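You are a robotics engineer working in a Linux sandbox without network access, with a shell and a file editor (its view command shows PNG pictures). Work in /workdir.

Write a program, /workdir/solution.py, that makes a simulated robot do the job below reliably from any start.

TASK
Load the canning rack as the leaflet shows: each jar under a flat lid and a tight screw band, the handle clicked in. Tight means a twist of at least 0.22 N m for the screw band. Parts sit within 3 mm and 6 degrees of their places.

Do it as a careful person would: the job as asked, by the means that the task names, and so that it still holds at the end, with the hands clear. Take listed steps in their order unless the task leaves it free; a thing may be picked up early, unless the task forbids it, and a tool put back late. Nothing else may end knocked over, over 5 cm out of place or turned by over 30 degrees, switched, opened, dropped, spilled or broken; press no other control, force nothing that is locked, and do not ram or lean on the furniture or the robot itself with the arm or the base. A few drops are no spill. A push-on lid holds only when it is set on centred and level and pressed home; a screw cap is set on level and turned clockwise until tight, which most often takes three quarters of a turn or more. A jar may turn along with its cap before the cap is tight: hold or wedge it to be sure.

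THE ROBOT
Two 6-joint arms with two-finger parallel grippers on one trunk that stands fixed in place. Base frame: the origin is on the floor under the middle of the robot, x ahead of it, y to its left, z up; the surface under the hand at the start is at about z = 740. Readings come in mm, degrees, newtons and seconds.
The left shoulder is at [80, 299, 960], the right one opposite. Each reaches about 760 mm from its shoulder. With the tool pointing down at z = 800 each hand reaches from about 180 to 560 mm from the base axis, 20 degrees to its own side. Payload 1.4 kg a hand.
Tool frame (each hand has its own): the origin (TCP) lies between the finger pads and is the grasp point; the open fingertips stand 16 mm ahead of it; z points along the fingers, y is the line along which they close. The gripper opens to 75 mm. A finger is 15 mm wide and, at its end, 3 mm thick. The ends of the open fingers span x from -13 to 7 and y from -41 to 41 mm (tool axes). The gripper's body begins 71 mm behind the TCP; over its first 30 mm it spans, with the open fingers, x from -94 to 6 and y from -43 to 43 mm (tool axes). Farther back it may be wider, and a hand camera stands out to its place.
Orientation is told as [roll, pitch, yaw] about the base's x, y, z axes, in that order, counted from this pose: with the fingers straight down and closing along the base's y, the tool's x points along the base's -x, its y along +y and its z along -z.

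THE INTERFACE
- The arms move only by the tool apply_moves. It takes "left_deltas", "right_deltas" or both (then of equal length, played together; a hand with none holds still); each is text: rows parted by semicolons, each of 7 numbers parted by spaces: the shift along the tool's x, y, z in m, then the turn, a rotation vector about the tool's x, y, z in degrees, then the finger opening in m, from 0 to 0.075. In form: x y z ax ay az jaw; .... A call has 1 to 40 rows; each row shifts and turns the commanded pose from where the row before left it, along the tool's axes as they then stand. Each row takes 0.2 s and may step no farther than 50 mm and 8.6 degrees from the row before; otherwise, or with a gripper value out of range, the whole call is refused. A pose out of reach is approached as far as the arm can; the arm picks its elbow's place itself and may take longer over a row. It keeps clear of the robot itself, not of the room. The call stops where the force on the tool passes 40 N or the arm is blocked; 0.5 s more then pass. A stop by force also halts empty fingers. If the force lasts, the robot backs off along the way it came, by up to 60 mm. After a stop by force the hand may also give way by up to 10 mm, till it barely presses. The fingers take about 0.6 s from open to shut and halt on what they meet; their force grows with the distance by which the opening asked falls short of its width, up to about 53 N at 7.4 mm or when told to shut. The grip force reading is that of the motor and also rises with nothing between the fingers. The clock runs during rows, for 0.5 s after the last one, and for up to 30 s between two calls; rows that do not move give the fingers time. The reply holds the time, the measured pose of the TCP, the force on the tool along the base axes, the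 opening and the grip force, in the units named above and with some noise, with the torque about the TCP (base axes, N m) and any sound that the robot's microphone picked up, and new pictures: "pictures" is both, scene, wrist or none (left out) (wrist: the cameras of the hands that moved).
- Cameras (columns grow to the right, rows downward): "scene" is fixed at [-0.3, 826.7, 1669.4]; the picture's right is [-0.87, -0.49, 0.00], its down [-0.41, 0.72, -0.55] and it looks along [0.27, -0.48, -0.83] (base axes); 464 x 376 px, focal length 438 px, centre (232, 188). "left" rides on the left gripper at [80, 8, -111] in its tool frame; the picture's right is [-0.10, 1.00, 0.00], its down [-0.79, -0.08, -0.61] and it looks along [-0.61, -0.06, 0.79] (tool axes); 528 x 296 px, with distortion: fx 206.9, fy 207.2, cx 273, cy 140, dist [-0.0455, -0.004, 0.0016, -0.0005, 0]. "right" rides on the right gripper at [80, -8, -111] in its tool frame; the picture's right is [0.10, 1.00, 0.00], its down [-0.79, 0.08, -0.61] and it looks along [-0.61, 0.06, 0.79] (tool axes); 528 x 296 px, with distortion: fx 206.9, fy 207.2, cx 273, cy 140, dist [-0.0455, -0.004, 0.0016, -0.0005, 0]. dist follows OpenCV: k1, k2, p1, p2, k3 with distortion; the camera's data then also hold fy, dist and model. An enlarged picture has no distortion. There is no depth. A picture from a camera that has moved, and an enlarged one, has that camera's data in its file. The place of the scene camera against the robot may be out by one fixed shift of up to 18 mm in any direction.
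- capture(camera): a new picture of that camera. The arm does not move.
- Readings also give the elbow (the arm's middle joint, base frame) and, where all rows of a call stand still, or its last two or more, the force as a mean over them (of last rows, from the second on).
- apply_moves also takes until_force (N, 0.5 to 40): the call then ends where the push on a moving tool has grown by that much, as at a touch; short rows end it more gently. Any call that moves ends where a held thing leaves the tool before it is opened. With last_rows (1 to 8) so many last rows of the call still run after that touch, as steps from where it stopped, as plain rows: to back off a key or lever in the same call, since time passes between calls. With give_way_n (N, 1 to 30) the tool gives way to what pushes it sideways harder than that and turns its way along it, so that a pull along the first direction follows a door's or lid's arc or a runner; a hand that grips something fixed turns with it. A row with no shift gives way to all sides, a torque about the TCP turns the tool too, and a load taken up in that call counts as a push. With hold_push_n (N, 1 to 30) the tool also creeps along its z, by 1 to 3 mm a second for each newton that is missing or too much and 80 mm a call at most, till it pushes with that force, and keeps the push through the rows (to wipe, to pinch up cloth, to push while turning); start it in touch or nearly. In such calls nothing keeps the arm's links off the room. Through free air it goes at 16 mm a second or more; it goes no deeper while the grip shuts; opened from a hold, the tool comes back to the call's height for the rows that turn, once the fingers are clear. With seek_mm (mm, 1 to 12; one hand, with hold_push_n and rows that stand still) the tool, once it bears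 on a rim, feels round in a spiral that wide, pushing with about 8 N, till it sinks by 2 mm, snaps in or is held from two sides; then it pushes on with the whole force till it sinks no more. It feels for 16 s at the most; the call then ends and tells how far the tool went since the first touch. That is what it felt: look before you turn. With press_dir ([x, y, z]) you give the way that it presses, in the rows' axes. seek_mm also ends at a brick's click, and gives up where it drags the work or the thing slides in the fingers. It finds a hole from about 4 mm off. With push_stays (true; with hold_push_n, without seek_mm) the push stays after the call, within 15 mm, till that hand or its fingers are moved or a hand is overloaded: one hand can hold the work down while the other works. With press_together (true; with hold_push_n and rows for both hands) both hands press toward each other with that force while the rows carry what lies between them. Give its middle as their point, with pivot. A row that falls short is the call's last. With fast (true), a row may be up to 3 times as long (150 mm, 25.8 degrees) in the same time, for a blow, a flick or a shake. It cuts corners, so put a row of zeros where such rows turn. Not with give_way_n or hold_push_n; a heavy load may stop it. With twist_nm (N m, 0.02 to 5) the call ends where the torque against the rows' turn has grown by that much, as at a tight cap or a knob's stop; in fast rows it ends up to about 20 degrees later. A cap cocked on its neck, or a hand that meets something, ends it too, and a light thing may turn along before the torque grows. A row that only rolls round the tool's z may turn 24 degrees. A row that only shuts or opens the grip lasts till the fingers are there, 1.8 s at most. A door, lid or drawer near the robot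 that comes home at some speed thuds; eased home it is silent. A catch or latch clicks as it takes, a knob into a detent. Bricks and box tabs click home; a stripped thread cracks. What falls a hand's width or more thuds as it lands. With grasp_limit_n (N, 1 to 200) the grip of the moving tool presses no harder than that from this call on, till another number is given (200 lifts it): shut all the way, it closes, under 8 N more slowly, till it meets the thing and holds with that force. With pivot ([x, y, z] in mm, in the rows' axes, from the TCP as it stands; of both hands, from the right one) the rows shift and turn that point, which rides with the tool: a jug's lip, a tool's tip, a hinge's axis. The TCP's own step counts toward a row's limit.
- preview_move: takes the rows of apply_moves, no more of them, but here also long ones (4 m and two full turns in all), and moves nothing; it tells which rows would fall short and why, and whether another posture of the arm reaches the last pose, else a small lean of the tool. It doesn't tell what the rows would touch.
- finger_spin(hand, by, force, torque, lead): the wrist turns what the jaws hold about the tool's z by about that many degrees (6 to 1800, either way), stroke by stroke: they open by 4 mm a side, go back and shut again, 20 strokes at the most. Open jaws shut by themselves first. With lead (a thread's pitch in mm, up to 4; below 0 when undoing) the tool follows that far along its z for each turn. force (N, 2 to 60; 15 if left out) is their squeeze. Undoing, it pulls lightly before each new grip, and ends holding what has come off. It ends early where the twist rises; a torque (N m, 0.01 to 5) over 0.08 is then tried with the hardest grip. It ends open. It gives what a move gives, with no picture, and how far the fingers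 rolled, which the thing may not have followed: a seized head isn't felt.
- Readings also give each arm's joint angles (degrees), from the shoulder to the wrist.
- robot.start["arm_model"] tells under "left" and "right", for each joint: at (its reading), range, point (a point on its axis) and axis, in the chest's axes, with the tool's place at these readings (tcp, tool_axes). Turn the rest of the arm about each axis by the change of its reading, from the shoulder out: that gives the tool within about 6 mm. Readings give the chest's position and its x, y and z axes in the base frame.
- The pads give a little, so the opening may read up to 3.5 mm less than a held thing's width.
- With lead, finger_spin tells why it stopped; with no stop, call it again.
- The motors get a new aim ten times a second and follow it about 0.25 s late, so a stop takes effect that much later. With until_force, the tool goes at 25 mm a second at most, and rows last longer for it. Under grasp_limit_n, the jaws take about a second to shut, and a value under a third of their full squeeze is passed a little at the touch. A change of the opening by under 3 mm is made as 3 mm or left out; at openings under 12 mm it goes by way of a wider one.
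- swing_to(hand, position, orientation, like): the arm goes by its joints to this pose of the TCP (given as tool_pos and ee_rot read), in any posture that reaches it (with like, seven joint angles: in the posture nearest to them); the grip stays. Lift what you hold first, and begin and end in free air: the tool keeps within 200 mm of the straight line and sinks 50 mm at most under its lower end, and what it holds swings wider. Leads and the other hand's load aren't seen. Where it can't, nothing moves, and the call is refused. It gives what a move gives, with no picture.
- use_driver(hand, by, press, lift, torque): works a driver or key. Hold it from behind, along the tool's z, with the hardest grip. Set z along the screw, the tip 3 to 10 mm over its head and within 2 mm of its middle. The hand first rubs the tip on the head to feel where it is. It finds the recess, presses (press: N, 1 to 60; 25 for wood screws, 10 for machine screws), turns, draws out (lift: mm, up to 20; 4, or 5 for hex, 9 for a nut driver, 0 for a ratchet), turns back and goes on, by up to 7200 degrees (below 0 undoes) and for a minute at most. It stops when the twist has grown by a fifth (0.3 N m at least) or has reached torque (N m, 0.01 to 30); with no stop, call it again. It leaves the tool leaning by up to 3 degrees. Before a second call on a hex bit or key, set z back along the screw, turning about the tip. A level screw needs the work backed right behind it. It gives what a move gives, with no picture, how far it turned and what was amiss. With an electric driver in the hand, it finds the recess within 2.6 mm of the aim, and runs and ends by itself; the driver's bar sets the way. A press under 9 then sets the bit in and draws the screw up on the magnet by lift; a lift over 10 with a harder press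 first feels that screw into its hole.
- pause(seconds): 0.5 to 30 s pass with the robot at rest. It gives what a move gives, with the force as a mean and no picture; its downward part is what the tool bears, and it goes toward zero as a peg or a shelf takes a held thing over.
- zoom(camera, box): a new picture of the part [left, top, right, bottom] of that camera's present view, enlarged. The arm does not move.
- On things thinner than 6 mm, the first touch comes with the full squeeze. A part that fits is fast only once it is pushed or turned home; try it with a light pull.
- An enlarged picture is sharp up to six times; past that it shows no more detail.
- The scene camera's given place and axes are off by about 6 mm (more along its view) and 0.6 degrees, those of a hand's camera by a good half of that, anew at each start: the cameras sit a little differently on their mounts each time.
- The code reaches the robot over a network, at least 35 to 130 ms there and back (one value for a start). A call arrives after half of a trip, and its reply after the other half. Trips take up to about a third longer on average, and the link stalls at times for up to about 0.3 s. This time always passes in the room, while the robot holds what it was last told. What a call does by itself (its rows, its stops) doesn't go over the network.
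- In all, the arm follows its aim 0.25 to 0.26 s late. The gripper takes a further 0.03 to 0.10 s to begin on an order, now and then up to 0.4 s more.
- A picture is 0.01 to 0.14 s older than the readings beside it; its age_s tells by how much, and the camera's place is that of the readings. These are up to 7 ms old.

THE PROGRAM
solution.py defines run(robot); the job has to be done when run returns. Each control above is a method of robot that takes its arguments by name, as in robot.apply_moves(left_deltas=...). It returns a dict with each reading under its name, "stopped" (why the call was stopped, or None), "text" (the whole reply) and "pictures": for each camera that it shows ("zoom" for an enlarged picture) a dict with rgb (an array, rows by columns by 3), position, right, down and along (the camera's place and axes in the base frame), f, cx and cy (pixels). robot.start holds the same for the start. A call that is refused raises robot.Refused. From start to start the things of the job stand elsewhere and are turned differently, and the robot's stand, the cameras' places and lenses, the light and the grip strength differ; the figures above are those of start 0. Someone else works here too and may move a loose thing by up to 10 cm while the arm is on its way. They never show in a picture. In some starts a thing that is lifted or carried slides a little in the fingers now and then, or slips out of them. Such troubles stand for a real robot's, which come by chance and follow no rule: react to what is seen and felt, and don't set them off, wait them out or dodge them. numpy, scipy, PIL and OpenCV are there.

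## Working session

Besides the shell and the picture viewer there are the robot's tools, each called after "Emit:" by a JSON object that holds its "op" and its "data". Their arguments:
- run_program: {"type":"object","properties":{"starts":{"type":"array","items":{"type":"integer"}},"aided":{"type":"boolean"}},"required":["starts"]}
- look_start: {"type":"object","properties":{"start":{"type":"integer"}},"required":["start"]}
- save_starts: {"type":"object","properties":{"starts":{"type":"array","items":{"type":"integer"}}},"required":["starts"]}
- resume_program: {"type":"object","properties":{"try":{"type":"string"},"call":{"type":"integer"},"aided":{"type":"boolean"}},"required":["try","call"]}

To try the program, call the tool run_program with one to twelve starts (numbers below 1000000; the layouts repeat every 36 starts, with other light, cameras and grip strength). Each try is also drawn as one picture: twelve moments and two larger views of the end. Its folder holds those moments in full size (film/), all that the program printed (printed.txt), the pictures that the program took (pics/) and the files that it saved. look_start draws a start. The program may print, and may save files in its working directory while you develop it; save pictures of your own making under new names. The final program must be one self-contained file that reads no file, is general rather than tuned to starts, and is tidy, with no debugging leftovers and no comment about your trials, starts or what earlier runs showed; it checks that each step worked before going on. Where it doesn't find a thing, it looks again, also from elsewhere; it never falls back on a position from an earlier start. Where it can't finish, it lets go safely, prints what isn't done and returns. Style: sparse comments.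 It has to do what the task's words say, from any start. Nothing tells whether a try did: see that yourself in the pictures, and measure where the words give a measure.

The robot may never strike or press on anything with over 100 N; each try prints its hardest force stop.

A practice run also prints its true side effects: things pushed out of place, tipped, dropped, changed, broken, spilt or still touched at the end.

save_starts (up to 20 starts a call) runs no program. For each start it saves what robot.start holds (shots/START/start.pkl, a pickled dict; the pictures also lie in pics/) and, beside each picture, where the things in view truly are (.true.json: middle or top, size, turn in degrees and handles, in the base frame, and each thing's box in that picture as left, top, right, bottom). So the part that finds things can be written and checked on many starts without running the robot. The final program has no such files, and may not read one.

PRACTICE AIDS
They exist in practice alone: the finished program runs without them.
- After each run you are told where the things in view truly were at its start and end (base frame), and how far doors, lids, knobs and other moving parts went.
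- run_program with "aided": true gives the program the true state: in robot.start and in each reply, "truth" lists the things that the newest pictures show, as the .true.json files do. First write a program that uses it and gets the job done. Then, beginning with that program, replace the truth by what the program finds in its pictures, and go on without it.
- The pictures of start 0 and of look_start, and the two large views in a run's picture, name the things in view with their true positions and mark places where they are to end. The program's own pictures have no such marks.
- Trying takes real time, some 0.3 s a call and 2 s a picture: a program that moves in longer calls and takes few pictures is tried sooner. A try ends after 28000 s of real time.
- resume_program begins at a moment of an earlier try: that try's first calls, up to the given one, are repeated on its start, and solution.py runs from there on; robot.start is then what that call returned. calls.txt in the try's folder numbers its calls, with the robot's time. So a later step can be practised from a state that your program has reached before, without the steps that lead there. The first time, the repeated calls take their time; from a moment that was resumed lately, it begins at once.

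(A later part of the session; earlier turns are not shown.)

```bash
cd /workdir/dev; cat m_arm.py m_job.py
```

```text
# ---------------------------------------------------------------- the arms

class Failed(Exception):
    """A step did not work."""


FINGER_EDGE = np.array([[-26.7, 37.5, -11], [-6.4, 37.5, 15], [5, 37.5, 15.5], [6, 40, 15], [6, 42.7, 0], [6, 44.8, -12]])
# Outer points of a finger, y counted from its pad; and of the gripper's body and wrist
FINGER = np.array([[6, 3, 15.5], [-6, 3, 15.5], [6, 5, 0], [-18, 4, 0], [6, 9, -16], [-33, 6, -18],
                   [6, 16, -36], [-50, 10, -38], [6, 22, -58], [-25, 22, -58], [-70, 14, -60]])
BODY = np.array([[x, y, -71] for x in (6, -27, -60, -94) for y in (-45, -15, 15, 45)]
                + [[x, y, -130] for x in (-9, -79) for y in (-35, 35)])


class Arm:
    """One arm: a model of where it truly is, and moves that allow for its soft, sticky joints."""

    FRICTION = np.array([0.3, 1.05, 1.0, 0.7, 0.5, 0.5])
    STIFFNESS = np.radians([80.0, 80, 80, 10, 10, 10])
    # joint offsets, flex, play, shift of the tool, turn of the camera, shift and lean of the whole
    PRIOR = np.r_[np.zeros(6), 0, -0.08, -0.05, -0.8, -0.7, 0, -0.13, -0.06, -0.02, -0.03, -0.07, -0.07, np.zeros(11)]
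    SPREAD = np.r_[1, 1.5, 1.5, 3, 3, 3, 0.01, 0.06, 0.06, 0.2, 0.2, 0.01, np.full(6, 0.03),
                   1, 1, 1, 0.35, 0.35, 0.35, 20, 20, 20, 0.5, 0.7]

    def __init__(self, robot, hand):
        self.robot, self.hand, self.side = robot, hand, SIDE[hand]
        self.base = np.array([60.0, 300.0 * self.side, 960.0])
        self.model = self.PRIOR.copy()
        self.sense, self.load, self.held = np.zeros(6), 0.0, np.zeros((0, 3))
        self.q = None
        self.take(robot.start)
        self.command, self.jaw = self.read, min(self.width, 75.0)
        picture = robot.start["pictures"][hand]
        self.mount = self.read[1].T @ (np.array(picture["position"]) - self.read[0])
        self.mount_axes = self.read[1].T @ np.array([picture[k] for k in ("right", "down", "along")]).T
        self.lens = View(picture, self.mount, self.mount_axes)

    def take(self, reply):
        self.reply = reply
        angles = Rotation.from_euler("xyz", reply[self.hand + "_ee_rot"], degrees=True)
        self.read = np.array(reply[self.hand + "_tool_pos"], float), angles.as_matrix() @ DOWN
        q = inverse(self.side, *self.read)
        if self.q is not None:
            self.sense = np.clip(self.sense + (q - self.q) / 0.3, -1, 1)
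        self.q, self.width = q, reply[self.hand + "_grip_width"]

    def torques(self, q):
        return weight_torques(self.side, q) + wrench_torques(self.side, q, self.load * UP)

    def state(self):
        return self.q, self.torques(self.q), self.sense

    def pose(self, state=None, model=None):
        q, torques, sense = state or self.state()
        m = self.model if model is None else model
        p, axes = forward(self.side, q + m[:6] + m[6:12] * torques + m[12:18] * sense)
        lean = rx(m[27]) @ ry(m[28])
        return self.base + m[24:27] + lean @ (p + axes @ m[18:21] - self.base), lean @ axes

    def point(self, offset):
        p, axes = self.pose()
        return p + axes @ offset

    def camera(self, state=None, model=None):
        m = self.model if model is None else model
        p, axes = self.pose(state, m)
        # the mount is known against the fingertips, so the camera's own turn goes about them
        turn, tips = rot(m[21:24]), np.array([0, 0, 12.0])
        return p + axes @ (tips + turn @ (self.mount - tips)), axes @ turn @ self.mount_axes

    def bare_joints(self, p, axes):
        m = self.model
        lean = (rx(m[27]) @ ry(m[28])).T
        return inverse(self.side, self.base + lean @ (p - axes @ m[18:21] - self.base - m[24:27]), lean @ axes) - m[:6]

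    def joints(self, p, axes):
        """Readings at which the tool truly has this pose."""
        q = self.bare_joints(p, axes)
        return q - self.model[6:12] * self.torques(q) - self.model[12:18] * self.sense

    def reaches(self, p, axes, margin=3.0):
        q = self.bare_joints(p, axes)
        return bool((q > Q_LOW + margin).all() and (q < Q_HIGH - margin).all() and q[2] > 24 + margin + abs(self.model[2]))

    def heading(self, p):
        return bearing(p - self.base)

    def distance(self, p):
        return float(flat(p[:2] - self.base[:2]))

    def drawn_in(self, p, axes, limit=1000.0):
        """The position, moved toward the arm's base till it is in reach."""
        radii = np.arange(min(self.distance(p), limit), 150, -5.0)
        places = (at_height(self.base, p[2]) + polar(r, self.heading(p)) for r in radii)
        return next((place for place in places if self.reaches(place, axes)), p)

    def shape(self, opening):
        """Points on the fingers, and on the body and camera, in the tool's axes."""
        finger = FINGER + [0, opening / 2, 0]
        camera = self.mount + np.array(list(itertools.product((-21, 0, 21), (-21, 21), (-25, 0)))) @ self.mount_axes.T
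        return np.r_[finger, finger * [1, -1, 1]], np.r_[BODY, camera]

    def picture(self, box=None):
        if box is None:
            return self.robot.capture(camera=self.hand)["pictures"][self.hand]
        return self.robot.zoom(camera=self.hand, box=[int(v) for v in box])["pictures"]["zoom"]

    def look(self, *clouds):
        """A view without the hand's own parts; enlarged round some points if there are any."""
        box = None
        if clouds:
            pixels = self.lens.placed(*self.camera()).project(np.concatenate(clouds))
            size = np.array(self.lens.rgb.shape[1::-1])
            low, high = np.clip(pixels.min(0), 0, size - 30), np.clip(pixels.max(0), 30, size)
            box = [*low, *np.maximum(high, low + 30)]
        return self.blinded(View(self.picture(box), *self.camera()))

    def blinded(self, view):
        p, axes = self.pose()
        pad = np.array([[6, -1, 17], [-8, -1, 17], [-72, -1, -62], [6, -1, -20]])
        finger = np.r_[pad, FINGER + [0.5, 1.5, 0.5]] + [0, self.width / 2, 0]
        parts = [finger[finger[:, 2] > -17], finger[finger[:, 2] < -15]]
        parts += [part * [1, -1, 1] for part in parts] + [np.r_[BODY, lattice(1, 0, 0, 0) + [[6, 66, -55], [6, -66, -55]]]]
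        return view.without(*(p + part @ axes.T for part in parts))

    def find_fingers(self):
        """Measures where the camera sits against the open fingers."""
        view = View(self.picture([175, 85, 375, 175]), self.mount, self.mount_axes)
        points, tangents = along_line(FINGER_EDGE, 6)
        edges = np.r_[points, points * [1, -1, 1]], np.r_[tangents, tangents * [-1, 1, -1]]
        shifts = lattice(1.2, 12, 12, 12)
        shift = shifts[contrast(view, edges, shifts, np.eye(3), [-1, 0, 0], 0.6).argmax()]
        shift, _, share = fit_edges(view, edges, shift, np.eye(3), [5, 5, 5, 0.01, 0.01], (1, 0, 0))
        if share > 0.7:
            self.mount = self.mount - shift
        return share > 0.7

    def sighting(self, view, rack, ids, pixels):
        """Holes seen, weighted so that no view counts for more than the arm's model can be trusted."""
        holes = rack_holes(rack)[ids]
        nudged = [view.placed(view.p + v[:3], rot(v[3:]) @ view.axes).project(holes) - view.project(holes)
                  for v in np.diag([0.4, 0.4, 0.4, 0.08, 0.08, 0.08])]
        slopes = np.reshape(nudged, (6, -1))
        noise = 0.25 + 0.15 * view.scale(holes.mean(0))
        weights = np.linalg.inv(np.linalg.cholesky(slopes.T @ slopes + noise ** 2 * np.eye(2 * len(ids))))
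        return view, self.state(), ids, pixels, weights

    def calibrate(self, sightings, rack, rack_known):
        """Fits the model, and the rack's pose unless it is known, to holes seen from several postures."""
        q = inverse(self.side, self.base + [330, 0, -100], DOWN)
        nominal = q, weight_torques(self.side, q), np.zeros(6)

        def misfit(x):
            model = self.PRIOR + x[:-3] * self.SPREAD
            holes = rack_holes(rack + x[-3:])
            out = [weights @ (view.placed(*self.camera(state, model)).project(holes[ids]) - pixels).ravel()
                   for view, state, ids, pixels, weights in sightings]
            anchor = x[-3:] / 0.3 if rack_known else (self.pose(nominal, model)[0] - forward(self.side, q)[0]) / 6
            return np.r_[np.concatenate(out), x[:-3], anchor]

        fit = least_squares(misfit, np.r_[(self.model - self.PRIOR) / self.SPREAD, 0, 0, 0], method="lm")
        self.model = self.PRIOR + fit.x[:-3] * self.SPREAD
        return rack + fit.x[-3:], np.sqrt(np.mean(fit.fun ** 2))

    def send(self, aims, wait=3, **options):
        """Plays joint aims as rows of tool steps, then stands still for some rows."""
        p, axes = self.command
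        rows = []
        for aim in aims:
            goal, goal_axes = forward(self.side, np.clip(aim, Q_LOW + 0.3, Q_HIGH - 0.3))
            turn = rotvec(axes.T @ goal_axes)
            n = int(max(np.linalg.norm(goal - p) / 49, np.linalg.norm(turn) / 8.5)) + 1
            shift = (goal - p) / n
            for _ in range(n):
                p = p + shift
                rows.append((np.r_[axes.T @ shift / 1000, turn / n], p, axes @ rot(turn / n)))
                axes = rows[-1][2]
        rows += [(np.zeros(6), p, axes)] * wait
        for k in range(0, len(rows), 40):
            part = rows[k:k + 40]
            text = ";".join(" ".join(f"{v:.6f}" for v in (*r[0], self.jaw / 1000)) for r in part)
            self.take(self.robot.apply_moves(**{self.hand + "_deltas": text}, pictures="none", **options))
            self.command = part[-1][1:]
            if self.reply["stopped"]:
                reason = self.reply["stopped"]
                self.resync()
                raise Failed(f"the {self.hand} arm stopped: {reason}")

    def resync(self):
        """After a stop the commanded pose is unknown, so it is set outright."""
        p, axes = forward(self.side, self.q + self.sag(self.q))
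        angles = Rotation.from_matrix(axes @ DOWN).as_euler("xyz", degrees=True)
        try:
            self.take(self.robot.swing_to(hand=self.hand, position=p.tolist(), orientation=angles.tolist()))
        except self.robot.Refused:
            pass
        self.command = p, axes

    def sag(self, q, force=(0, 0, 0), moment=(0, 0, 0)):
        return wrench_torques(self.side, q, self.load * UP + force, moment) / self.STIFFNESS

    def follow(self, poses, wait=3, force=(0, 0, 0), moment=(0, 0, 0)):
        aims, last, sense = [], self.q, self.sense.copy()
        for p, axes in poses:
            q = self.joints(p, axes)
            sense = np.clip(sense + (q - last) / 0.15, -1, 1)
            aims.append(q + self.FRICTION * sense + self.sag(q, force, moment))
            last = q
        self.send(aims, wait)

    def line(self, start, end, step=30.0, turn=7.0):
        (p0, _), (p1, _) = start, end
        frames = [rz(-self.heading(p)) @ axes for p, axes in (start, end)]
        angles = [Rotation.from_matrix(f @ DOWN).as_euler("ZYX", degrees=True) for f in frames]
        swing = np.linalg.norm(angles[1] - angles[0] + [self.heading(p1) - self.heading(p0), 0, 0])
        n = int(max(np.linalg.norm(p1 - p0) / step, swing / turn)) + 1
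        poses = []
        for t in np.arange(1, n + 1) / n:
            p, a = p0 + t * (p1 - p0), angles[0] + t * (angles[1] - angles[0])
            poses.append((p, rz(self.heading(p) + a[0]) @ ry(a[1]) @ rx(a[2]) @ DOWN))
        return poses

    def move(self, p, axes=None, step=30.0, wait=3, force=(0, 0, 0)):
        here = self.pose()
        self.follow(self.line(here, (p, here[1] if axes is None else axes), step), wait, force)

    def rise(self, height, step=15.0, wait=0):
        p, axes = self.pose()
        self.move(self.drawn_in(p + height * UP, axes), step=step, wait=wait)

    def trim(self, target, offset, within=0.4, tries=4, force=(0, 0, 0)):
        """Brings a point that rides with the tool over the target, with the wrist, which sticks least."""
        for _ in range(tries):
            error = (target - self.point(offset))[:2]
            if flat(error) < within:
                break
            origins, axes = chain(self.side, self.q)[:2]
            here = self.read[0] + self.read[1] @ offset
            slope = np.radians(np.cross(axes[3:5], here - origins[3:5])[:, :2].T)
            step = np.zeros(6)
            step[3:5] = np.clip(np.linalg.solve(slope, error), -2, 2)
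            sag = self.sag(self.q, force)
            lead, way = inverse(self.side, *self.command) - self.q - sag, np.sign(step)
            push = np.where(lead * way > 0.8 * self.FRICTION, lead, self.FRICTION * way)
            self.send([self.q + sag + np.where(np.abs(step) > 0.04, step + push, 0.3 * lead)], 2)

    def settle(self, target, offset, axes, within=0.5, level=1.5, step=12.0):
        """Takes a point that rides with the tool to the target, as closely as asked."""
        for _ in range(4):
            self.move(target - axes @ offset, axes, step)
            self.trim(target, offset, within)
            if abs(self.point(offset)[2] - target[2]) < level:
                break

    def grip(self, opening, **options):
        self.jaw = opening
        self.send([], 1, **options)
        return self.width


# ---------------------------------------------------------------- knowing the table

RADIUS = {"jar": 28.0, "lid": 24.5, "band": 27.5, "handle": 14.0, "lying": 46.0, "post": 12.0}
HEIGHT = {"jar": 74.0, "lid": 5.0, "band": 14.0, "handle": 160.0}
LEVEL = {"jar": BOARD + 74, "lid": BOARD + 22, "band": BOARD + 10}
GRIP_DEPTH = {"jar": 30.0, "lid": 3.5, "band": 9.0, "handle": 27.0}
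GRIP_WIDTH = {"jar": (51, 58), "lid": (44.5, 50), "band": (50.5, 56.5), "handle": (22, 30)}
RING_TOP, JAR_TOP = PLATE + 31, PLATE + 74
EMPTY, JAR, LID, BAND, TIGHT = range(5)
TILTS = (5, 10, 15, 20, 25, 30, 34, 38, 41, 44, 46)
# Hand, distance and bearing from the arm's base, height, tilt, turn of the hand
JAR_VIEWS = [("left", 290, 25, 990, 0, 0), ("left", 430, 20, 990, 12, 0), ("left", 420, 48, 990, 15, 0),
             ("left", 270, 58, 990, 0, 0), ("left", 380, 72, 990, 10, 0), ("left", 480, 35, 980, 25, 0),
             ("left", 220, 35, 990, -8, 0), ("left", 400, 5, 1000, 15, 30)]
LID_VIEWS = [("left", 330, -40, 960, 0, 0), ("left", 450, -42, 940, 12, 0), ("left", 400, -60, 950, 8, 0),
             ("left", 470, -26, 940, 18, 0), ("left", 250, -55, 960, -5, 0), ("left", 520, -45, 920, 22, 0)]
RIGHT_VIEWS = [("right", 330, 25, 960, 0, 0), ("right", 450, 15, 940, 15, 0), ("right", 450, 35, 940, 15, 0),
               ("right", 430, 52, 940, 20, 0), ("right", 400, 50, 960, 0, 70), ("right", 400, 50, 960, 10, -30)]
FAR_VIEWS = [("right", 530, 15, 900, 22, 0), ("right", 530, 33, 900, 22, 0), ("right", 400, 5, 930, 5, 0)]
PARKED = {"left": ("left", 260, 45, 1010, 0, 0), "right": ("right", 250, -30, 1010, 0, 0)}


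@dataclass(eq=False)
class Thing:
    kind: str
    place: np.ndarray
    merit: float = 1.0
    heading: float = 0.0
    lean: float = 0.0


def grip_point(kind, tilt):
    """Where the middle of a thing's top lies in the tool's axes when it is held well."""
    down = np.array([np.sin(np.radians(tilt)), 0, np.cos(np.radians(tilt))])
    return np.array([min(tilt / 20, 1) * 3.5 - 0.5, 0, 15.5]) - GRIP_DEPTH[kind] * down


def solid(kind):
    if kind == "handle":
        return np.concatenate([circle(14), circle(14, -37)] + [circle(4, z, 90) for z in np.linspace(-60, -HEIGHT[kind], 6)])
    return np.r_[circle(RADIUS[kind]), circle(RADIUS[kind], -HEIGHT[kind])]


class Table:
    """What stands where, and how the arms get about without touching it."""

    def __init__(self, robot):
        self.left, self.right = Arm(robot, "left"), Arm(robot, "right")
        self.rack, self.plate = None, PLATE
        self.things, self.spots = [], []
        self.stage = [EMPTY] * 6
        self.working = self.right

    def ring(self, k, z):
        return at_height(self.rack, z + self.plate - PLATE) + polar(RING_RADIUS, self.rack[2] + 60 * k)

    def loose(self, kind):
        return [t for t in self.things if t.kind == kind]

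    def obstacles(self, skip=None):
        rows = [(*t.place[:2], RADIUS[t.kind], t.place[2] + 28 * (t.kind == "lying")) for t in self.things]
        rows += [(*self.ring(k, 0)[:2], 29, JAR_TOP + 5) for k in range(6) if self.stage[k] > EMPTY]
        rows = [r for r in rows if skip is None or flat(r[:2] - skip[:2]) > 15]
        return np.array(rows + [(0, 0, 0, 0) if self.rack is None else (*self.rack[:2], 125, RING_TOP)])

    def gap(self, arm, poses, obstacles, opening, carried=True):
        """The least distance between the hand, in any of these poses, and what stands about."""
        fingers, body = arm.shape(opening)
        local = np.r_[body, arm.held if carried else arm.held[:0], fingers]
        points = np.array([p + local @ axes.T for p, axes in poses])
        apart = np.maximum(flat(points[..., None, :2] - obstacles[:, :2]) - obstacles[:, 2], points[..., None, 2] - obstacles[:, 3])
        return min(apart.min(), points[:, :-len(fingers), 2].min() - BOARD)

    def travel(self, arm, p, axes, wait=4):
        """Moves through free air, as low and direct as what stands about allows."""
        if self.working is not arm:
            self.park(self.working)
            self.working = arm
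        start, end, obstacles = arm.pose(), (arm.drawn_in(p, axes), axes), self.obstacles()
        wanted = min(20, self.gap(arm, [start], obstacles, arm.jaw), self.gap(arm, [end], obstacles, arm.jaw)) - 1
        paths = []
        for lift, lane in ((-999, 999), (0, 999), (30, 999), (60, 999), (30, 340), (100, 999), (100, 340), (160, 340)):
            z = min(max(start[0][2], end[0][2]) + lift, 1030)
            raised = [(arm.drawn_in(at_height(q, max(q[2], z)), a, lane), a) for q, a in (start, end)]
            corners = [start] + [c for c, e in zip(raised, (start, end)) if np.linalg.norm(c[0] - e[0]) > 8] + [end]
            path = [pose for a, b in zip(corners, corners[1:]) for pose in arm.line(a, b, 40)]
            fine = [pose for a, b in zip(corners, corners[1:]) for pose in arm.line(a, b, 10)]
            paths.append((self.gap(arm, fine, obstacles, arm.jaw) - 50 * (not all(arm.reaches(*q, 0) for q in path)), path))
            if paths[-1][0] >= wanted:
                break
        gap, path = max(paths, key=lambda option: option[0])
        self.log("travel", len(paths), gap, wanted)  #D
        arm.follow(path, wait)

    def go(self, viewpoint, wait=5):
        hand, distance, turn, z, tilt, yaw = viewpoint
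        arm = getattr(self, hand)
        self.travel(arm, at_height(arm.base, z) + polar(distance, turn), tool(turn + yaw, tilt), wait)
        return arm

    def park(self, arm):
        self.working = arm
        self.go(PARKED[arm.hand], 0)

    def standing(self):
        """The jars on the board and in the rack, which hide what is behind them."""
        tops = [t.place for t in self.loose("jar")] + [self.ring(k, JAR_TOP + 3) for k in range(6) if self.stage[k] > EMPTY]
        return [top + solid("jar") for top in tops]

    def allowed(self, p):
        """On the table and within reach, but neither on the rack nor on the leaflet behind it."""
        dx, dy = p[:2] - self.rack[:2]
        near = min(self.left.distance(p), self.right.distance(p)) < 730
        return near and p[0] > 170 and np.hypot(dx, dy) > 130 and not (dx > 130 and -130 < dy < 170)

    def note(self, kind, merit, place, heading=0.0):
        same = [t for t in self.loose(kind) if flat(t.place - place) < 1.4 * RADIUS[kind] + 5]
        if all(merit > t.merit for t in same):
            self.things = [t for t in self.things if t not in same] + [Thing(kind, place, merit, heading)]

    def scan(self, view, kinds):
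        for kind in kinds:
            if kind == "handle":
                found = find_knob(view, self.allowed)
            elif kind == "lying":
                found = find_lying(view.without(*self.standing()), self.allowed)
            else:
                found = find_round(view, kind, LEVEL[kind], self.allowed)
            for fit in found:
                self.note(kind, *fit)
        self.log("scan", [(t.kind, t.place, t.merit) for t in self.things if t.kind in kinds])  #D

    def search(self, viewpoints, kinds, enough, enlarged=False):
        for viewpoint in viewpoints:
            if enough():
                break
            arm = self.go(viewpoint)
            for box in ([70, 0, 290, 135], [240, 0, 460, 135], [170, 90, 380, 215]) if enlarged else (None,):
                self.scan(arm.blinded(View(arm.picture(box), *arm.camera())), kinds)

    def forget(self, *kinds):
        self.things = [t for t in self.things if t.kind not in kinds]

    def aim_at(self, arm, target, yaw, tilt, distance, lowest):
        """Brings the camera to where the target shows in the free half of its picture."""
        for extra in range(0, 30, 3):
            axes = tool(arm.heading(target) + yaw, tilt + extra)
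            p = target - axes @ (arm.mount + distance * np.array([-0.3, 0, 0.954]))
            p[2] = max(p[2], lowest)
            if arm.reaches(p, axes):
                break
        self.travel(arm, p, axes, 6)

    def rack_view(self, arm, radius=135):
        return arm.look(at_height(self.rack, PLATE) + circle(radius))

    def calibrate_left(self):
        arm, sightings, fingers = self.left, [], False
        for distance, turn, tilt in ((300, -8, 0), (400, -8, 10), (300, 20, 0), (300, -35, 0), (230, -8, 0), (450, -8, 20)):
            self.go(("left", distance, turn, 1000, tilt, 0), 6)
            fingers = fingers or arm.find_fingers()
            view = arm.look()
            found = match_rack(view, arm.base + polar(distance + 90, turn), 260, np.arange(0, 60, 3))
            if found and fingers:
                sightings.append(arm.sighting(view, *found))
                self.rack, _ = arm.calibrate(sightings, found[0], False)
                break
        else:
            raise Failed("the rack is not to be seen")
        plans = [(70, 0, 300), (35, 15, 260), (0, 25, 240), (-70, 0, 300), (0, 0, 230), (-40, 10, 280), (0, -8, 300), (50, 5, 320)]
        for count, (yaw, tilt, distance) in enumerate(plans):
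            if count >= 5 and len(sightings) >= 6:
                break
            self.aim_at(arm, at_height(self.rack, PLATE), yaw, tilt, distance, 885 if abs(yaw) < 30 else 935)
            view = self.rack_view(arm, 160 if count == 0 else 135)
            found = match_rack(view, self.rack, 190, self.rack[2] + np.array([-6, -3, 0, 3, 6]))
            if found:
                sightings.append(arm.sighting(view, *found))
                self.rack, misfit = arm.calibrate(sightings, self.rack, False)
                self.log("cal", len(found[1]), self.rack, misfit)  #D
        if len(sightings) < 4:
            raise Failed("the rack shows too seldom to measure the arm by it")

    def calibrate_right(self):
        arm, sightings, views, fingers = self.right, [], [], False
        for viewpoint in RIGHT_VIEWS:
            self.go(viewpoint, 6)
            fingers = fingers or arm.find_fingers()
            views.append((arm.look(), arm.state()))
            view = self.rack_view(arm, 145 if sightings else 175)
            found = match_rack(view, self.rack, 210, self.rack[2] + np.array([-6, -3, 0, 3, 6]))
            if found:
                sightings.append(arm.sighting(view, *found))
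                _, misfit = arm.calibrate(sightings, self.rack, True)
                self.log("cal right", len(found[1]), misfit)  #D
        for view, state in views[:4]:
            self.scan(view.placed(*arm.camera(state)), ("lid", "band"))

    def track(self, view, within=14, turn=3.0, least=4):
        rack, plate, count = track_rack(view.without(*self.standing()), self.rack, within, turn)
        self.log("track", count, rack - self.rack, plate)  #D
        if count >= least:
            self.rack, self.plate = rack, plate
        return count >= least

    def find_rack(self):
        """Looks for the rack again, where it was and round about."""
        for yaw, tilt, distance in ((0, 0, 300), (40, 5, 300), (-40, 5, 300), (0, 15, 330)):
            self.aim_at(self.left, at_height(self.rack, PLATE), yaw, tilt, distance, 900 if len(self.left.held) == 0 else 950)
            if self.track(self.rack_view(self.left, 150), 20, 6.0, 6) or self.track(self.left.look(), 120, 28.0, 7):
                return
        raise Failed("the rack is not to be seen")

    def stance(self, arm, kind, place, tilts, lift=25.0, opening=75.0, across=None):
        """Cost, yaw and tilt of the best way for the hand to be round a thing at this place."""
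        obstacles, best = self.obstacles(place), None
        for tilt in tilts:
            for turn in (0, 15, -15, 30, -30, 45, -45, 60, -60, 75, -75, 90, -90):
                yaw = arm.heading(place) + turn
                axes = tool(yaw, tilt)
                cost = abs(tilt - 10) + 0.15 * abs(turn) + (0 if across is None else 150 * abs(axes[:, 1] @ across))
                p = place - axes @ grip_point(kind, tilt)
                if (best is None or cost < best[0]) and arm.reaches(p, axes) and arm.reaches(p + lift * UP, axes, 0):
                    gap = self.gap(arm, [(p, axes), (p + 15 * UP, axes)], obstacles, opening, False)
                    cost += 4 * max(0, 10 - gap)
                    if gap > 0 and (best is None or cost < best[0]):
                        best = cost, yaw, tilt
        return best

    def free_spots(self, near):
        """Level places where things have stood, and between them, with the roomiest and nearest first."""
        known = [s for s in self.spots if flat(s - near) < 330]
        places = [at_height((a + b) / 2, BOARD) for a, b in itertools.combinations_with_replacement(known, 2)]
        obstacles = self.obstacles()
        room = [(flat(p[:2] - obstacles[:, :2]) - obstacles[:, 2]).min() for p in places]
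        order = np.argsort([self.left.distance(p) - 6 * min(r, 55) for p, r in zip(places, room)])
        return [places[i] for i in order if room[i] > 42]
```

```bash
cd /workdir/dev; cat m_work.py m_dev.py t1.py mk.sh
```

```text
# ---------------------------------------------------------------- the job

@dataclass
class Hold:
    """A thing in the hand: the middle of its top and its axis in the tool's axes, and where it came from."""
    kind: str
    tilt: float
    top: np.ndarray
    axis: np.ndarray
    origin: np.ndarray


class Job(Table):
    def __init__(self, robot):
        super().__init__(robot)
        self.hold, self.handle_in = None, False

    def locate(self, arm, kind, guess, within=16, depth=6.0):
        reach = RADIUS[kind] + within + 4
        view = arm.look(guess + circle(reach, 4), guess + circle(reach, -40 if kind == "handle" else -10))
        if kind == "handle":
            merit, centre = measure_knob(view, guess, within, depth)
            self.log("locate", kind, centre, merit)  #D
            return (centre, UP) if merit > 0.45 else None
        centre, axes, share = measure(view, kind, guess, within, depth)
        self.log("locate", kind, centre, share, lean_of(axes[:, 2]), coloured_like(view, kind, centre, axes))  #D
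        return (centre, axes[:, 2]) if share > 0.5 and coloured_like(view, kind, centre, axes) else None

    def holding(self, arm, kind):
        low, high = GRIP_WIDTH[kind]
        return low < arm.width < high

    def release(self, arm, opening=75.0):
        arm.grip(opening)
        arm.load, arm.held, self.hold = 0.0, arm.held[:0], None

    def pick(self, arm, thing, tilts):
        """Looks at a thing from close by, takes it and lifts it a little."""
        kind, axis = thing.kind, UP
        above = GRIP_DEPTH[kind] + (35 if kind == "lid" else 28)
        arm.jaw = 75.0
        for _ in range(3):
            plan = self.stance(arm, kind, thing.place, tilts, across=axis * [1, 1, 0] if thing.lean > 5 else None)
            if plan is None:
                raise Failed(f"no way to grip the {kind}")
            axes, top = tool(*plan[1:]), grip_point(kind, plan[2])
            self.travel(arm, thing.place + above * UP - axes @ top, axes)
            found = self.locate(arm, kind, thing.place)
            if found is None:
                self.things.remove(thing)
                raise Failed(f"the {kind} is not where it was")
            same = flat(found[0] - thing.place) < 10 and (thing.lean > 5 or lean_of(found[1]) < 5)
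            thing.place, axis, thing.lean = *found, lean_of(found[1])
            if same:
                break
        self.log("pick", kind, thing.place, plan)  #D
        place = thing.place + GRIP_DEPTH[kind] * (UP - axis)
        arm.settle(place + (GRIP_DEPTH[kind] + 6) * UP, top, axes, 2.0, 6.0, 20.0)
        arm.settle(place, top, axes, 1.0, {"lid": 1.0, "band": 1.8}.get(kind, 3.0))
        self.log("at", arm.point(top) - place)  #D
        arm.grip(0.0)
        p, axes = arm.pose()
        self.log("width", arm.width)  #D
        if not self.holding(arm, kind):
            self.release(arm)
            arm.rise(above)
            raise Failed(f"the fingers missed the {kind}")
        self.things.remove(thing)
        if kind == "lid" and thing.place[2] > BOARD + 14:
            self.things.append(Thing("post", thing.place - 3 * UP))
        if kind in ("lid", "jar") or (kind == "band" and thing.lean < 3 and arm.distance(place) < 560):
            self.spots.append(thing.place)
        top, axis = (thing.place - p) @ axes * [1, 0, 1], axis @ axes * [1, 0, 1]
        self.hold = Hold(kind, plan[2], top, axis / np.linalg.norm(axis), thing.place)
        arm.load = {"jar": 2.5, "handle": 0.7}.get(kind, 0.0)
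        arm.held = top + solid(kind) @ tool(0, plan[2])
        arm.rise(45 if kind == "handle" else 32, 10.0)

    def check_hold(self, arm, view):
        """Measures anew how the thing sits in the fingers."""
        hold, (p, axes) = self.hold, arm.pose()
        if not self.holding(arm, hold.kind):
            raise Failed(f"the {hold.kind} has slipped out")
        centre, own, share = measure(view, hold.kind, p + axes @ hold.top, 8, 4.0, levelling(axes @ hold.axis).T)
        self.log("hold", hold.top, (centre - p) @ axes, share, rotvec(own))  #D
        if share > 0.55:
            hold.top, hold.axis = (centre - p) @ axes, own[:, 2] @ axes

    def put_down(self, arm, spots):
        """Sets the held thing on a free part of a board."""
        hold = self.hold
        for spot in spots:
            place = spot + HEIGHT[hold.kind] * UP
            plan = self.stance(arm, hold.kind, place, [hold.tilt])
            if plan:
                axes = tool(*plan[1:])
                self.travel(arm, place + 35 * UP - axes @ hold.top, axes, 1)
                arm.settle(place + 6 * UP, hold.top, axes, 2.0, 5.0)
                arm.move(place - 4 * UP - axes @ hold.top, axes, 4.0)
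                self.things.append(Thing(hold.kind, at_height(arm.point(hold.top), place[2]), 2.0))
                self.release(arm)
                arm.rise(GRIP_DEPTH[hold.kind] + 25)
                return
        raise Failed(f"no room to put the {hold.kind} down")

    def fetch(self, kind, target):
        """Takes the handiest thing of a kind in a way that suits the target; brings it nearer first if need be."""
        tilts = [t for t in TILTS if self.stance(self.left, kind, target, [t], 45, 64)]
        for _ in range(3):
            things = sorted(self.find(kind), key=lambda t: self.left.distance(t.place) + 400 * (t.merit < 0.45) + 10 * t.lean)
            thing = next((t for t in things if t.lean < 5 and self.stance(self.left, kind, t.place, tilts)), None)
            arm = self.left
            if thing:
                self.pick(arm, thing, tilts)
                if thing.lean < 5:
                    return
            else:
                options = [(plan[0] + 50 * (t.merit < 0.45), t, a) for t in things for a in (self.left, self.right)
                           for plan in [self.stance(a, kind, t.place, TILTS)] if plan]
                if not options:
                    self.draw_nearer(things[0])
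                    continue
                _, thing, arm = min(options, key=lambda option: option[0])
                self.pick(arm, thing, TILTS)
            spots = self.free_spots(thing.place)
            self.put_down(arm, (s for s in spots if self.stance(self.left, kind, s + HEIGHT[kind] * UP, tilts)))
        raise Failed(f"no {kind} could be brought within reach")

    def draw_nearer(self, thing):
        raise Failed(f"a {thing.kind} lies out of reach")

    def find(self, kind):
        """The loose things of a kind; the table is searched if none is known."""
        views = {"jar": JAR_VIEWS, "handle": JAR_VIEWS, "lid": LID_VIEWS, "band": LID_VIEWS[:4] + FAR_VIEWS}[kind]
        kinds = ("jar", "lying") if kind == "jar" else (kind,)

        def enough():
            return any(t.merit > 0.45 for k in kinds for t in self.loose(k))

        self.search(views, kinds, enough)
        self.search(views, kinds, lambda: any(self.loose(k) for k in kinds), True)
        self.search(LID_VIEWS[:4] + JAR_VIEWS[:4], kinds, lambda: any(self.loose(k) for k in kinds))
        if kind == "jar" and not self.loose("jar") and self.loose("lying"):
            self.stand_up(max(self.loose("lying"), key=lambda t: t.merit))
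        if not self.loose(kind):
            raise Failed(f"no {kind} is to be seen")
        return self.loose(kind)

    def stand_up(self, thing):
        raise Failed("a jar lies on its side")

    def approach(self, target, yaw, ahead, above):
        """Carries the held thing to where the camera sees the target past it."""
        hold = self.hold
        axes = tool(yaw, hold.tilt)
        offset = -axes @ [ahead, 0, above]
        self.travel(self.left, target + at_height(offset, max(offset[2], 0.9 * above)) - axes @ hold.top, axes)
        return axes

    def load_jar(self, k):
        arm = self.left
        self.fetch("jar", self.ring(k, JAR_TOP))
        hold = self.hold
        for attempt, shift in enumerate(([0, 0], [0, 0], [2.5, 0], [-2.5, 0], [0, 2.5], [0, -2.5])):
            plan = self.stance(arm, "jar", self.ring(k, JAR_TOP), [hold.tilt], 45, 64)
            if plan is None:
                raise Failed("the ring is out of reach")
            axes = self.approach(self.ring(k, JAR_TOP), plan[1], 20, 95)
            self.check_hold(arm, arm.look(arm.point(hold.top) + circle(38)))
            if not self.track(self.rack_view(arm).without(arm.point(hold.top) + 1.05 * solid("jar")), least=4 + attempt % 2):
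                self.find_rack()
                self.approach(self.ring(k, JAR_TOP), plan[1], 0, 60)
            foot, ring = hold.top - HEIGHT["jar"] * hold.axis, self.ring(k, RING_TOP) + [*shift, 0]
            arm.settle(ring + 9 * UP, foot, axes, 0.7, 5.0, 20.0)
            arm.settle(ring + 2 * UP, foot, axes, 0.5, 9.0)
            self.log("over ring", arm.point(foot) - ring)  #D
            arm.move(ring - 14 * UP - axes @ foot, axes, 5.0)
            self.log("in ring", arm.point(foot) - ring)  #D
            if arm.point(foot)[2] < ring[2] - 7:
                break
            arm.rise(30)
        else:
            raise Failed("the jar does not go into its ring")
        arm.settle(self.ring(k, PLATE - 3), foot, axes, 1.0, 20.0, 6.0)
        self.log("down", arm.point(foot) - self.ring(k, PLATE))  #D
        self.release(arm)
        self.stage[k] = JAR
        arm.rise(60, wait=4)
        found = self.locate(arm, "jar", self.ring(k, JAR_TOP), 8, 3.0)
        if found is None or flat(found[0] - self.ring(k, 0)) > 8:
            self.stage[k] = EMPTY
            self.review()

    def over_jar(self, k, yaw, below):
        """Carries a lid or band over a jar; gives the middle of the jar's top and the hand's axes that hold it level."""
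        arm, hold = self.left, self.hold
        for _ in range(2):
            guess = self.ring(k, JAR_TOP + 2.4 * (below == "lid"))
            axes = self.approach(guess, yaw, 28, 42 + HEIGHT[hold.kind])
            view = arm.look(arm.point(hold.top) + circle(34), guess + circle(40), guess + circle(40, -10))
            self.check_hold(arm, view)
            view = view.without(arm.point(hold.top) + 1.03 * solid(hold.kind))
            centre, own, share = measure(view, below, guess, 12, 3.0)
            self.log("target", below, centre, centre - guess, share, rotvec(own))  #D
            if share > 0.5 and coloured_like(view, below, centre, own):
                if lean_of(axes @ hold.axis) > 15:
                    raise Failed(f"the {hold.kind} has turned in the fingers")
                return centre, levelling(axes @ hold.axis) @ axes
            self.find_rack()
        raise Failed(f"the {below} in the rack is not to be seen")

    def load_lid(self, k):
        arm = self.left
        self.fetch("lid", self.ring(k, JAR_TOP))
        for _ in range(4):
            hold = self.hold
            plan = self.stance(arm, "lid", self.ring(k, JAR_TOP), [hold.tilt], 45, 64)
            if plan is None:
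                raise Failed("the jar is out of reach")
            mouth, axes = self.over_jar(k, plan[1], "jar")
            tips = max(hold.axis @ (hold.top - [x, 0, 15.5]) for x in (-6, 5))
            rest = mouth + max(2.4, tips) * UP
            arm.settle(rest + 9 * UP, hold.top, axes, 0.6, 4.0, 15.0)
            arm.settle(rest + 3 * UP, hold.top, axes, 0.35, 2.0)
            arm.settle(rest - 0.5 * UP, hold.top, axes, 0.35, 1.5)
            self.log("lid at", tips, arm.point(hold.top) - rest)  #D
            self.release(arm, 60.0)
            self.stage[k] = LID
            arm.jaw = 75.0
            arm.rise(45, 8.0, 4)
            found = self.locate(arm, "lid", mouth + 2.4 * UP, 14, 3.0)
            if found is None:
                self.stage[k] = JAR
                raise Failed("the lid did not stay on its jar")
            self.log("lid off", found[0] - mouth, lean_of(found[1]))  #D
            return

    def stroke_range(self, place, tilt, roll=0.0):
        """The yaws between which the hand can turn a band, with the jar leaning sideways by roll."""
        arm, obstacles, ends = self.left, self.obstacles(place), []
        for way in (1, -1):
            turn = -5
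            while turn < 95:
                pose = self.band_pose(place, arm.heading(place) + way * (turn + 5), tilt, roll, grip_point("band", tilt))
                if not arm.reaches(*pose) or self.gap(arm, [pose], obstacles, 66, False) < 6:
                    break
                turn += 5
            ends.append(arm.heading(place) + way * turn)
        return ends

    def band_pose(self, place, yaw, tilt, roll, top):
        """The tool's pose when it holds a band whose jar leans in its ring, standing on the edge of its foot."""
        lean, a = rot(polar(roll, yaw)), np.radians(abs(roll))
        pivot = self.plate + 29.5
        along = place[2] - self.plate - (29.5 - 28 * np.sin(a)) / np.cos(a)
        axes = lean @ tool(yaw, tilt)
        return at_height(place, pivot) + along * lean[:, 2] - axes @ top, axes

    def turn_band(self, place, tilt, top, start, end, press):
        yaws = np.linspace(start, end, int(abs(end - start) / 7.5) + 2)[1:]
        self.left.follow([self.band_pose(place, yaw, tilt, 0, top) for yaw in yaws], 2, -press * UP)

    def regrip(self, place, yaw, tilt):
        """Lets the band go, swings the open hand back and takes it anew."""
        arm, top = self.left, grip_point("band", tilt)
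        arm.move(arm.pose()[0], wait=0)
        self.release(arm, 70.0)
        start, end = arm.pose(), self.band_pose(place, yaw, tilt, 0, top)
        middle = arm.point(top)
        poses = arm.line((middle, start[1]), (place, end[1]), 30, 8.0)
        arm.follow([(p - axes @ top, axes) for p, axes in poses], 2)
        arm.trim(place, top, 1.0)
        if abs(arm.point(top)[2] - place[2]) > 2:
            arm.settle(place, top, end[1], 1.0, 2.0)
        arm.grip(0.0)
        self.log("regrip", arm.point(top) - place, arm.width)  #D
        if not self.holding(arm, "band"):
            raise Failed("the fingers missed the band on its jar")
        return top

    def twist(self, top):
        """The torque that the hand feels about the band's axis."""
        reply, (p, axes) = self.left.reply, self.left.pose()
        force = np.array(reply.get("left_mean force", reply["left_force"]), float)
        return np.array(reply["left_torque"]) - np.cross(axes @ top, force) / 1000

    def load_band(self, k):
        arm = self.left
        self.fetch("band", self.ring(k, JAR_TOP))
        hold = self.hold
        start, end = self.stroke_range(self.ring(k, JAR_TOP + 10), hold.tilt)
        start = min(start, arm.heading(self.ring(k, 0)) + 60)
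        lid, axes = self.over_jar(k, start, "lid")
        riding, entered = lid + 14 * UP, lid + 6.5 * UP
        arm.settle(riding + 8 * UP, hold.top, axes, 0.6, 4.0, 15.0)
        arm.settle(riding + 2 * UP, hold.top, axes, 0.3, 2.0)
        for dz in (-2, -5, -8):
            arm.settle(riding + dz * UP, hold.top, axes, 0.3, 20.0)
            self.log("band down", arm.point(hold.top) - entered)  #D
        self.stage[k] = BAND
        self.turn_band(entered, hold.tilt, hold.top, start, end, 6.0)
        self.log("first stroke", start - end, arm.point(hold.top) - entered, self.twist(hold.top))  #D
        arm.move(arm.pose()[0], wait=0)
        self.release(arm, 70.0)
        self.screw(k, lid, start - end)

    def band_height(self, k, lid):
        arm = self.left
        arm.jaw = 75.0
        arm.rise(40, 12.0, 4)
        found = self.locate(arm, "band", lid + 5 * UP, 12, 6.0)
        self.log("band height", found and found[0] - lid)  #D
        if found is None:
            raise Failed("the band did not stay on its jar")
        return found

    def screw(self, k, lid, turned):
        arm = self.left
        ranges = {tilt: self.stroke_range(lid + 4 * UP, tilt) for tilt in TILTS[:8]}
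        tilt = max(ranges, key=lambda t: ranges[t][0] - ranges[t][1] - t)
        start, end = ranges[tilt]
        self.log("strokes", tilt, start - end)  #D
        for _ in range(5):
            place, axis = self.band_height(k, lid)
            left = (place[2] - lid[2] - 1.5) * 80
            if left < 60 and turned > 400:
                break
            axes, top = tool(start, tilt), grip_point("band", tilt)
            self.travel(arm, place + 25 * UP - axes @ top, axes, 0)
            arm.settle(place, top, axes, 1.0, 2.0)
            count = int(np.ceil(min(max(left + 40, 440 - turned), 300 if lean_of(axis) > 3 else 999) / (start - end)))
            for n in range(count):
                top = self.regrip(place, start, tilt)
                place = at_height(place, max(place[2] - (start - end) / 80, lid[2] + 1.5))
                self.turn_band(place, tilt, top, start, end, 14.0)
                turned += start - end
                self.log("stroke", turned, arm.point(top) - lid, self.twist(top))  #D
            arm.move(arm.pose()[0], wait=0)
            self.release(arm, 70.0)
        else:
            raise Failed("the band does not go down its thread")
        self.tighten(k, place)

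    def tighten(self, k, place):
        """Wedges the jar by leaning it in its ring, so that it can't turn along, and twists the band tight."""
        arm = self.left
        plans = [(min(a - b, 70) - 0.5 * tilt, tilt, way, (a + b) / 2 + min(a - b, 70) / 2, (a + b) / 2 - min(a - b, 70) / 2)
                 for tilt in TILTS[:9] for way in (1, -1) for a, b in [self.stroke_range(place, tilt, 16 * way)]]
        _, tilt, way, start, end = max(plans)
        self.log("wedge plan", tilt, way, start - end)  #D
        axes, top = tool(start, tilt), grip_point("band", tilt)
        self.travel(arm, place + 25 * UP - axes @ top, axes, 0)
        arm.settle(place, top, axes, 1.0, 2.0)
        for _ in range(4):
            self.regrip(place, start, tilt)
            here, yaw, moment, twist = at_height(place, arm.point(top)[2]), start - 10, 0.0, 0.0
            arm.follow([self.band_pose(here, start - 10 * t, tilt, 13 * way * t, top) for t in (0.2, 0.4, 0.6, 0.8, 1)], 1, -12 * UP)
            while twist < 0.42 and yaw > end + 12:
                axis = arm.pose()[1] @ (UP @ tool(0, tilt))
                roll = way * min(max(lean_of(axis), 13) + 1, 19)
                moment = min(moment + 0.15, 0.75)
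                arm.follow([self.band_pose(here, y, tilt, roll, top) for y in (yaw - 2.5, yaw - 5)], 2, -12 * UP, polar(way * moment, yaw - 5))
                yaw -= 5
                axis = arm.pose()[1] @ (UP @ tool(0, tilt))
                twist = self.twist(top) @ axis
                self.log("wedge", yaw - start, lean_of(axis), twist, self.twist(top), arm.reply.get("left_mean force"), self.peek(place))  #D
            arm.follow([self.band_pose(here, yaw - 12 * t, tilt, roll * (1 - t), top) for t in np.linspace(0.15, 1, 7)], 2, -5 * UP)
            arm.settle(here, top, tool(yaw - 12, tilt), 0.6, 9.0)
            if twist >= 0.42:
                break
        else:
            raise Failed("the band does not get tight")
        self.release(arm, 70.0)
        self.stage[k] = TIGHT
        arm.jaw = 75.0
        arm.rise(40, 12.0, 4)
        self.locate(arm, "band", place, 12, 6.0)

    def review(self):
        raise Failed("review")

    def prepare(self):
        self.calibrate_left()
        self.search(JAR_VIEWS[:4], ("jar", "handle"), lambda: False)
        self.search(JAR_VIEWS[4:], ("jar", "handle"), lambda: self.loose("handle"))
        self.calibrate_right()

    def rings(self):
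        return sorted(range(6), key=lambda k: self.left.distance(self.ring(k, 0)))


import pickle, time, traceback
class Logged:
    def __init__(self, robot):
        self._r = robot; self.start = robot.start; self.Refused = robot.Refused; self._n = 0; self.note = None; self.clock = 0; self.truth = []
        self._f = open('log.pkl', 'wb'); self._put('start', {}, robot.start)
    def _put(self, name, kw, r):
        d = dict(r); d['wall'] = time.time(); d['cpu'] = time.process_time(); d['note'] = self.note; self.note = None; d['pictures'] = {c: {k: v for k, v in p.items() if k != 'rgb'} for c, p in (r.get('pictures') or {}).items()}
        self.clock = r.get('clock', self.clock)
        if r.get('pictures'): self.truth = r.get('truth') or []
        pickle.dump((self._n, name, kw, d), self._f); self._f.flush()
    def __getattr__(self, name):
        fn = getattr(self._r, name)
        def call(**kw):
            self._n += 1
            r = fn(**kw); self._put(name, kw, r)
            if r.get('stopped') or 'sound' in r.get('text', '') or 'hear' in r.get('text', ''): LOG.write(f"{self._n} !! {r.get('stopped')} {[l for l in r['text'].splitlines() if 'sound' in l or 'hear' in l]}\n")
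            return r
        return call
LOG = open('notes.txt', 'w', buffering=1); STATES = open('states.pkl', 'wb')
def fmt(v):
    if isinstance(v, (float, np.floating)): return f'{v:.2f}'
    if isinstance(v, np.ndarray): return '[' + ' '.join(f'{x:.{2 if np.abs(v).max() < 1.5 else 1}f}' for x in v.ravel()) + ']'
    if isinstance(v, (list, tuple)): return '(' + ' '.join(map(fmt, v)) + ')'
    return str(v)
def _log(self, *a):
    r = self.left.robot; LOG.write(f'{r._n} {r.clock:.0f}s ' + ' '.join(map(fmt, a)) + '\n')
def _true(self, name, near):
    c = [t for t in self.left.robot.truth if name in t['name']]
    if not c: return None
    t = min(c, key=lambda t: flat(np.array(t['centre']) - near)); return [int(v) for v in t['centre'] + [t['yaw'], t['tilt']]]
def _peek(self, near):
    if not AIDED: return ''
    self.left.picture([200, 20, 340, 160]); j, b, r = _true(self, 'jelly', near), _true(self, 'band', near), _true(self, 'rack', near)
    return 'jar', j, 'band', b, 'rel', j and b and wrap(b[3] - j[3]), 'rack', r
def _save(self):
    strip = lambda a: {k: v for k, v in a.__dict__.items() if k not in ('robot', 'lens', 'reply')}
    d = {k: v for k, v in self.__dict__.items() if k not in ('left', 'right', 'working', 'things', 'hold')}
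    pickle.dump((self.left.robot._n, dict(job=d, things=[t.__dict__ for t in self.things], working=self.working.hand, left=strip(self.left), right=strip(self.right))), STATES); STATES.flush()
def _load(self, st):
    self.__dict__.update(st['job']); self.things = [Thing(**t) for t in st['things']]; self.working = getattr(self, st['working'])
    self.left.__dict__.update(st['left']); self.right.__dict__.update(st['right'])
Table.log, Table.peek, Table.true, Table.save, Table.restore = _log, _peek, _true, _save, _load
_look = Arm.look
def _look_logged(self, *c):
    self.robot.note = dict(camera=self.camera(), pose=self.pose(), width=self.width); return _look(self, *c)
Arm.look = _look_logged
AIDED = False
def begin(robot):
    global AIDED
    AIDED = 'truth' in robot.start
    if len(robot.start.get('pictures') or {}) < 3:
        robot.start = dict(robot.start, pictures={h: robot.capture(camera=h)['pictures'][h] for h in ('left', 'right')})
    return Job(Logged(robot))
def guarded(job, f, *a):
    job.save(); job.log('==', f.__name__, *a)
    try: f(*a); return True
    except Exception as e:
        job.log('EXC', traceback.format_exc() if not isinstance(e, Failed) else e); print(f.__name__, a, repr(e)); return False
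def study(job, kind, thing):
    arm = job.left
    for yaw, tilt in ((0,5),(75,5),(-75,5),(0,30)):
        axes = tool(arm.heading(thing.place)+yaw, tilt); p = thing.place + (GRIP_DEPTH[kind]+32)*UP - axes@grip_point(kind,tilt)
        if not arm.reaches(p,axes): continue
        job.travel(arm,p,axes,6); f = job.locate(arm,kind,thing.place,10,20.); job.log('STUDY',kind,yaw,tilt,job.true(NAMES[kind],thing.place))
        if f: thing.place = f[0]
    axes = tool(arm.heading(thing.place),0); tip = np.array([0,0,15.5]); arm.grip({'jar':41,'lid':40,'band':43}[kind])
    arm.settle(thing.place+8*UP,tip,axes,.5,3); arm.move(thing.place-8*UP-axes@tip,axes,2.,wait=4)
    f = job.locate(arm,kind,thing.place,8,20.); p,a = arm.pose(); job.log('TOUCH',kind,f and (f[0]-p)@a,arm.point(tip),arm.reply.get('left_mean force'))
    arm.rise(50); arm.grip(75)
NAMES={'jar':'jelly','lid':'lid','band':'band'}
def run(robot):
    job = begin(robot)
    if not guarded(job, job.prepare): return
    job.log('things',[(t.kind,t.place,t.merit) for t in job.things])
    for kind in ('lid','band','jar'):
        guarded(job, study, job, kind, min([t for t in job.loose(kind) if t.merit>.6 and (kind!='band' or all(flat(t.place-u.place)>60 for u in job.loose('lid')))], key=lambda t: job.left.distance(t.place)))
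    R = job.rings()
    for k in R[:2]: guarded(job, job.load_jar, k)
    for k in R[:2]: guarded(job, job.load_lid, k)
    job.save(); job.log('end')
#!/bin/bash
cd /workdir/dev; cat m_geo.py m_vis.py m_arm.py m_job.py m_work.py m_dev.py "$@" > /workdir/solution.py; python3 -m pyflakes ../solution.py 2>/dev/null || python3 -m py_compile ../solution.py
```

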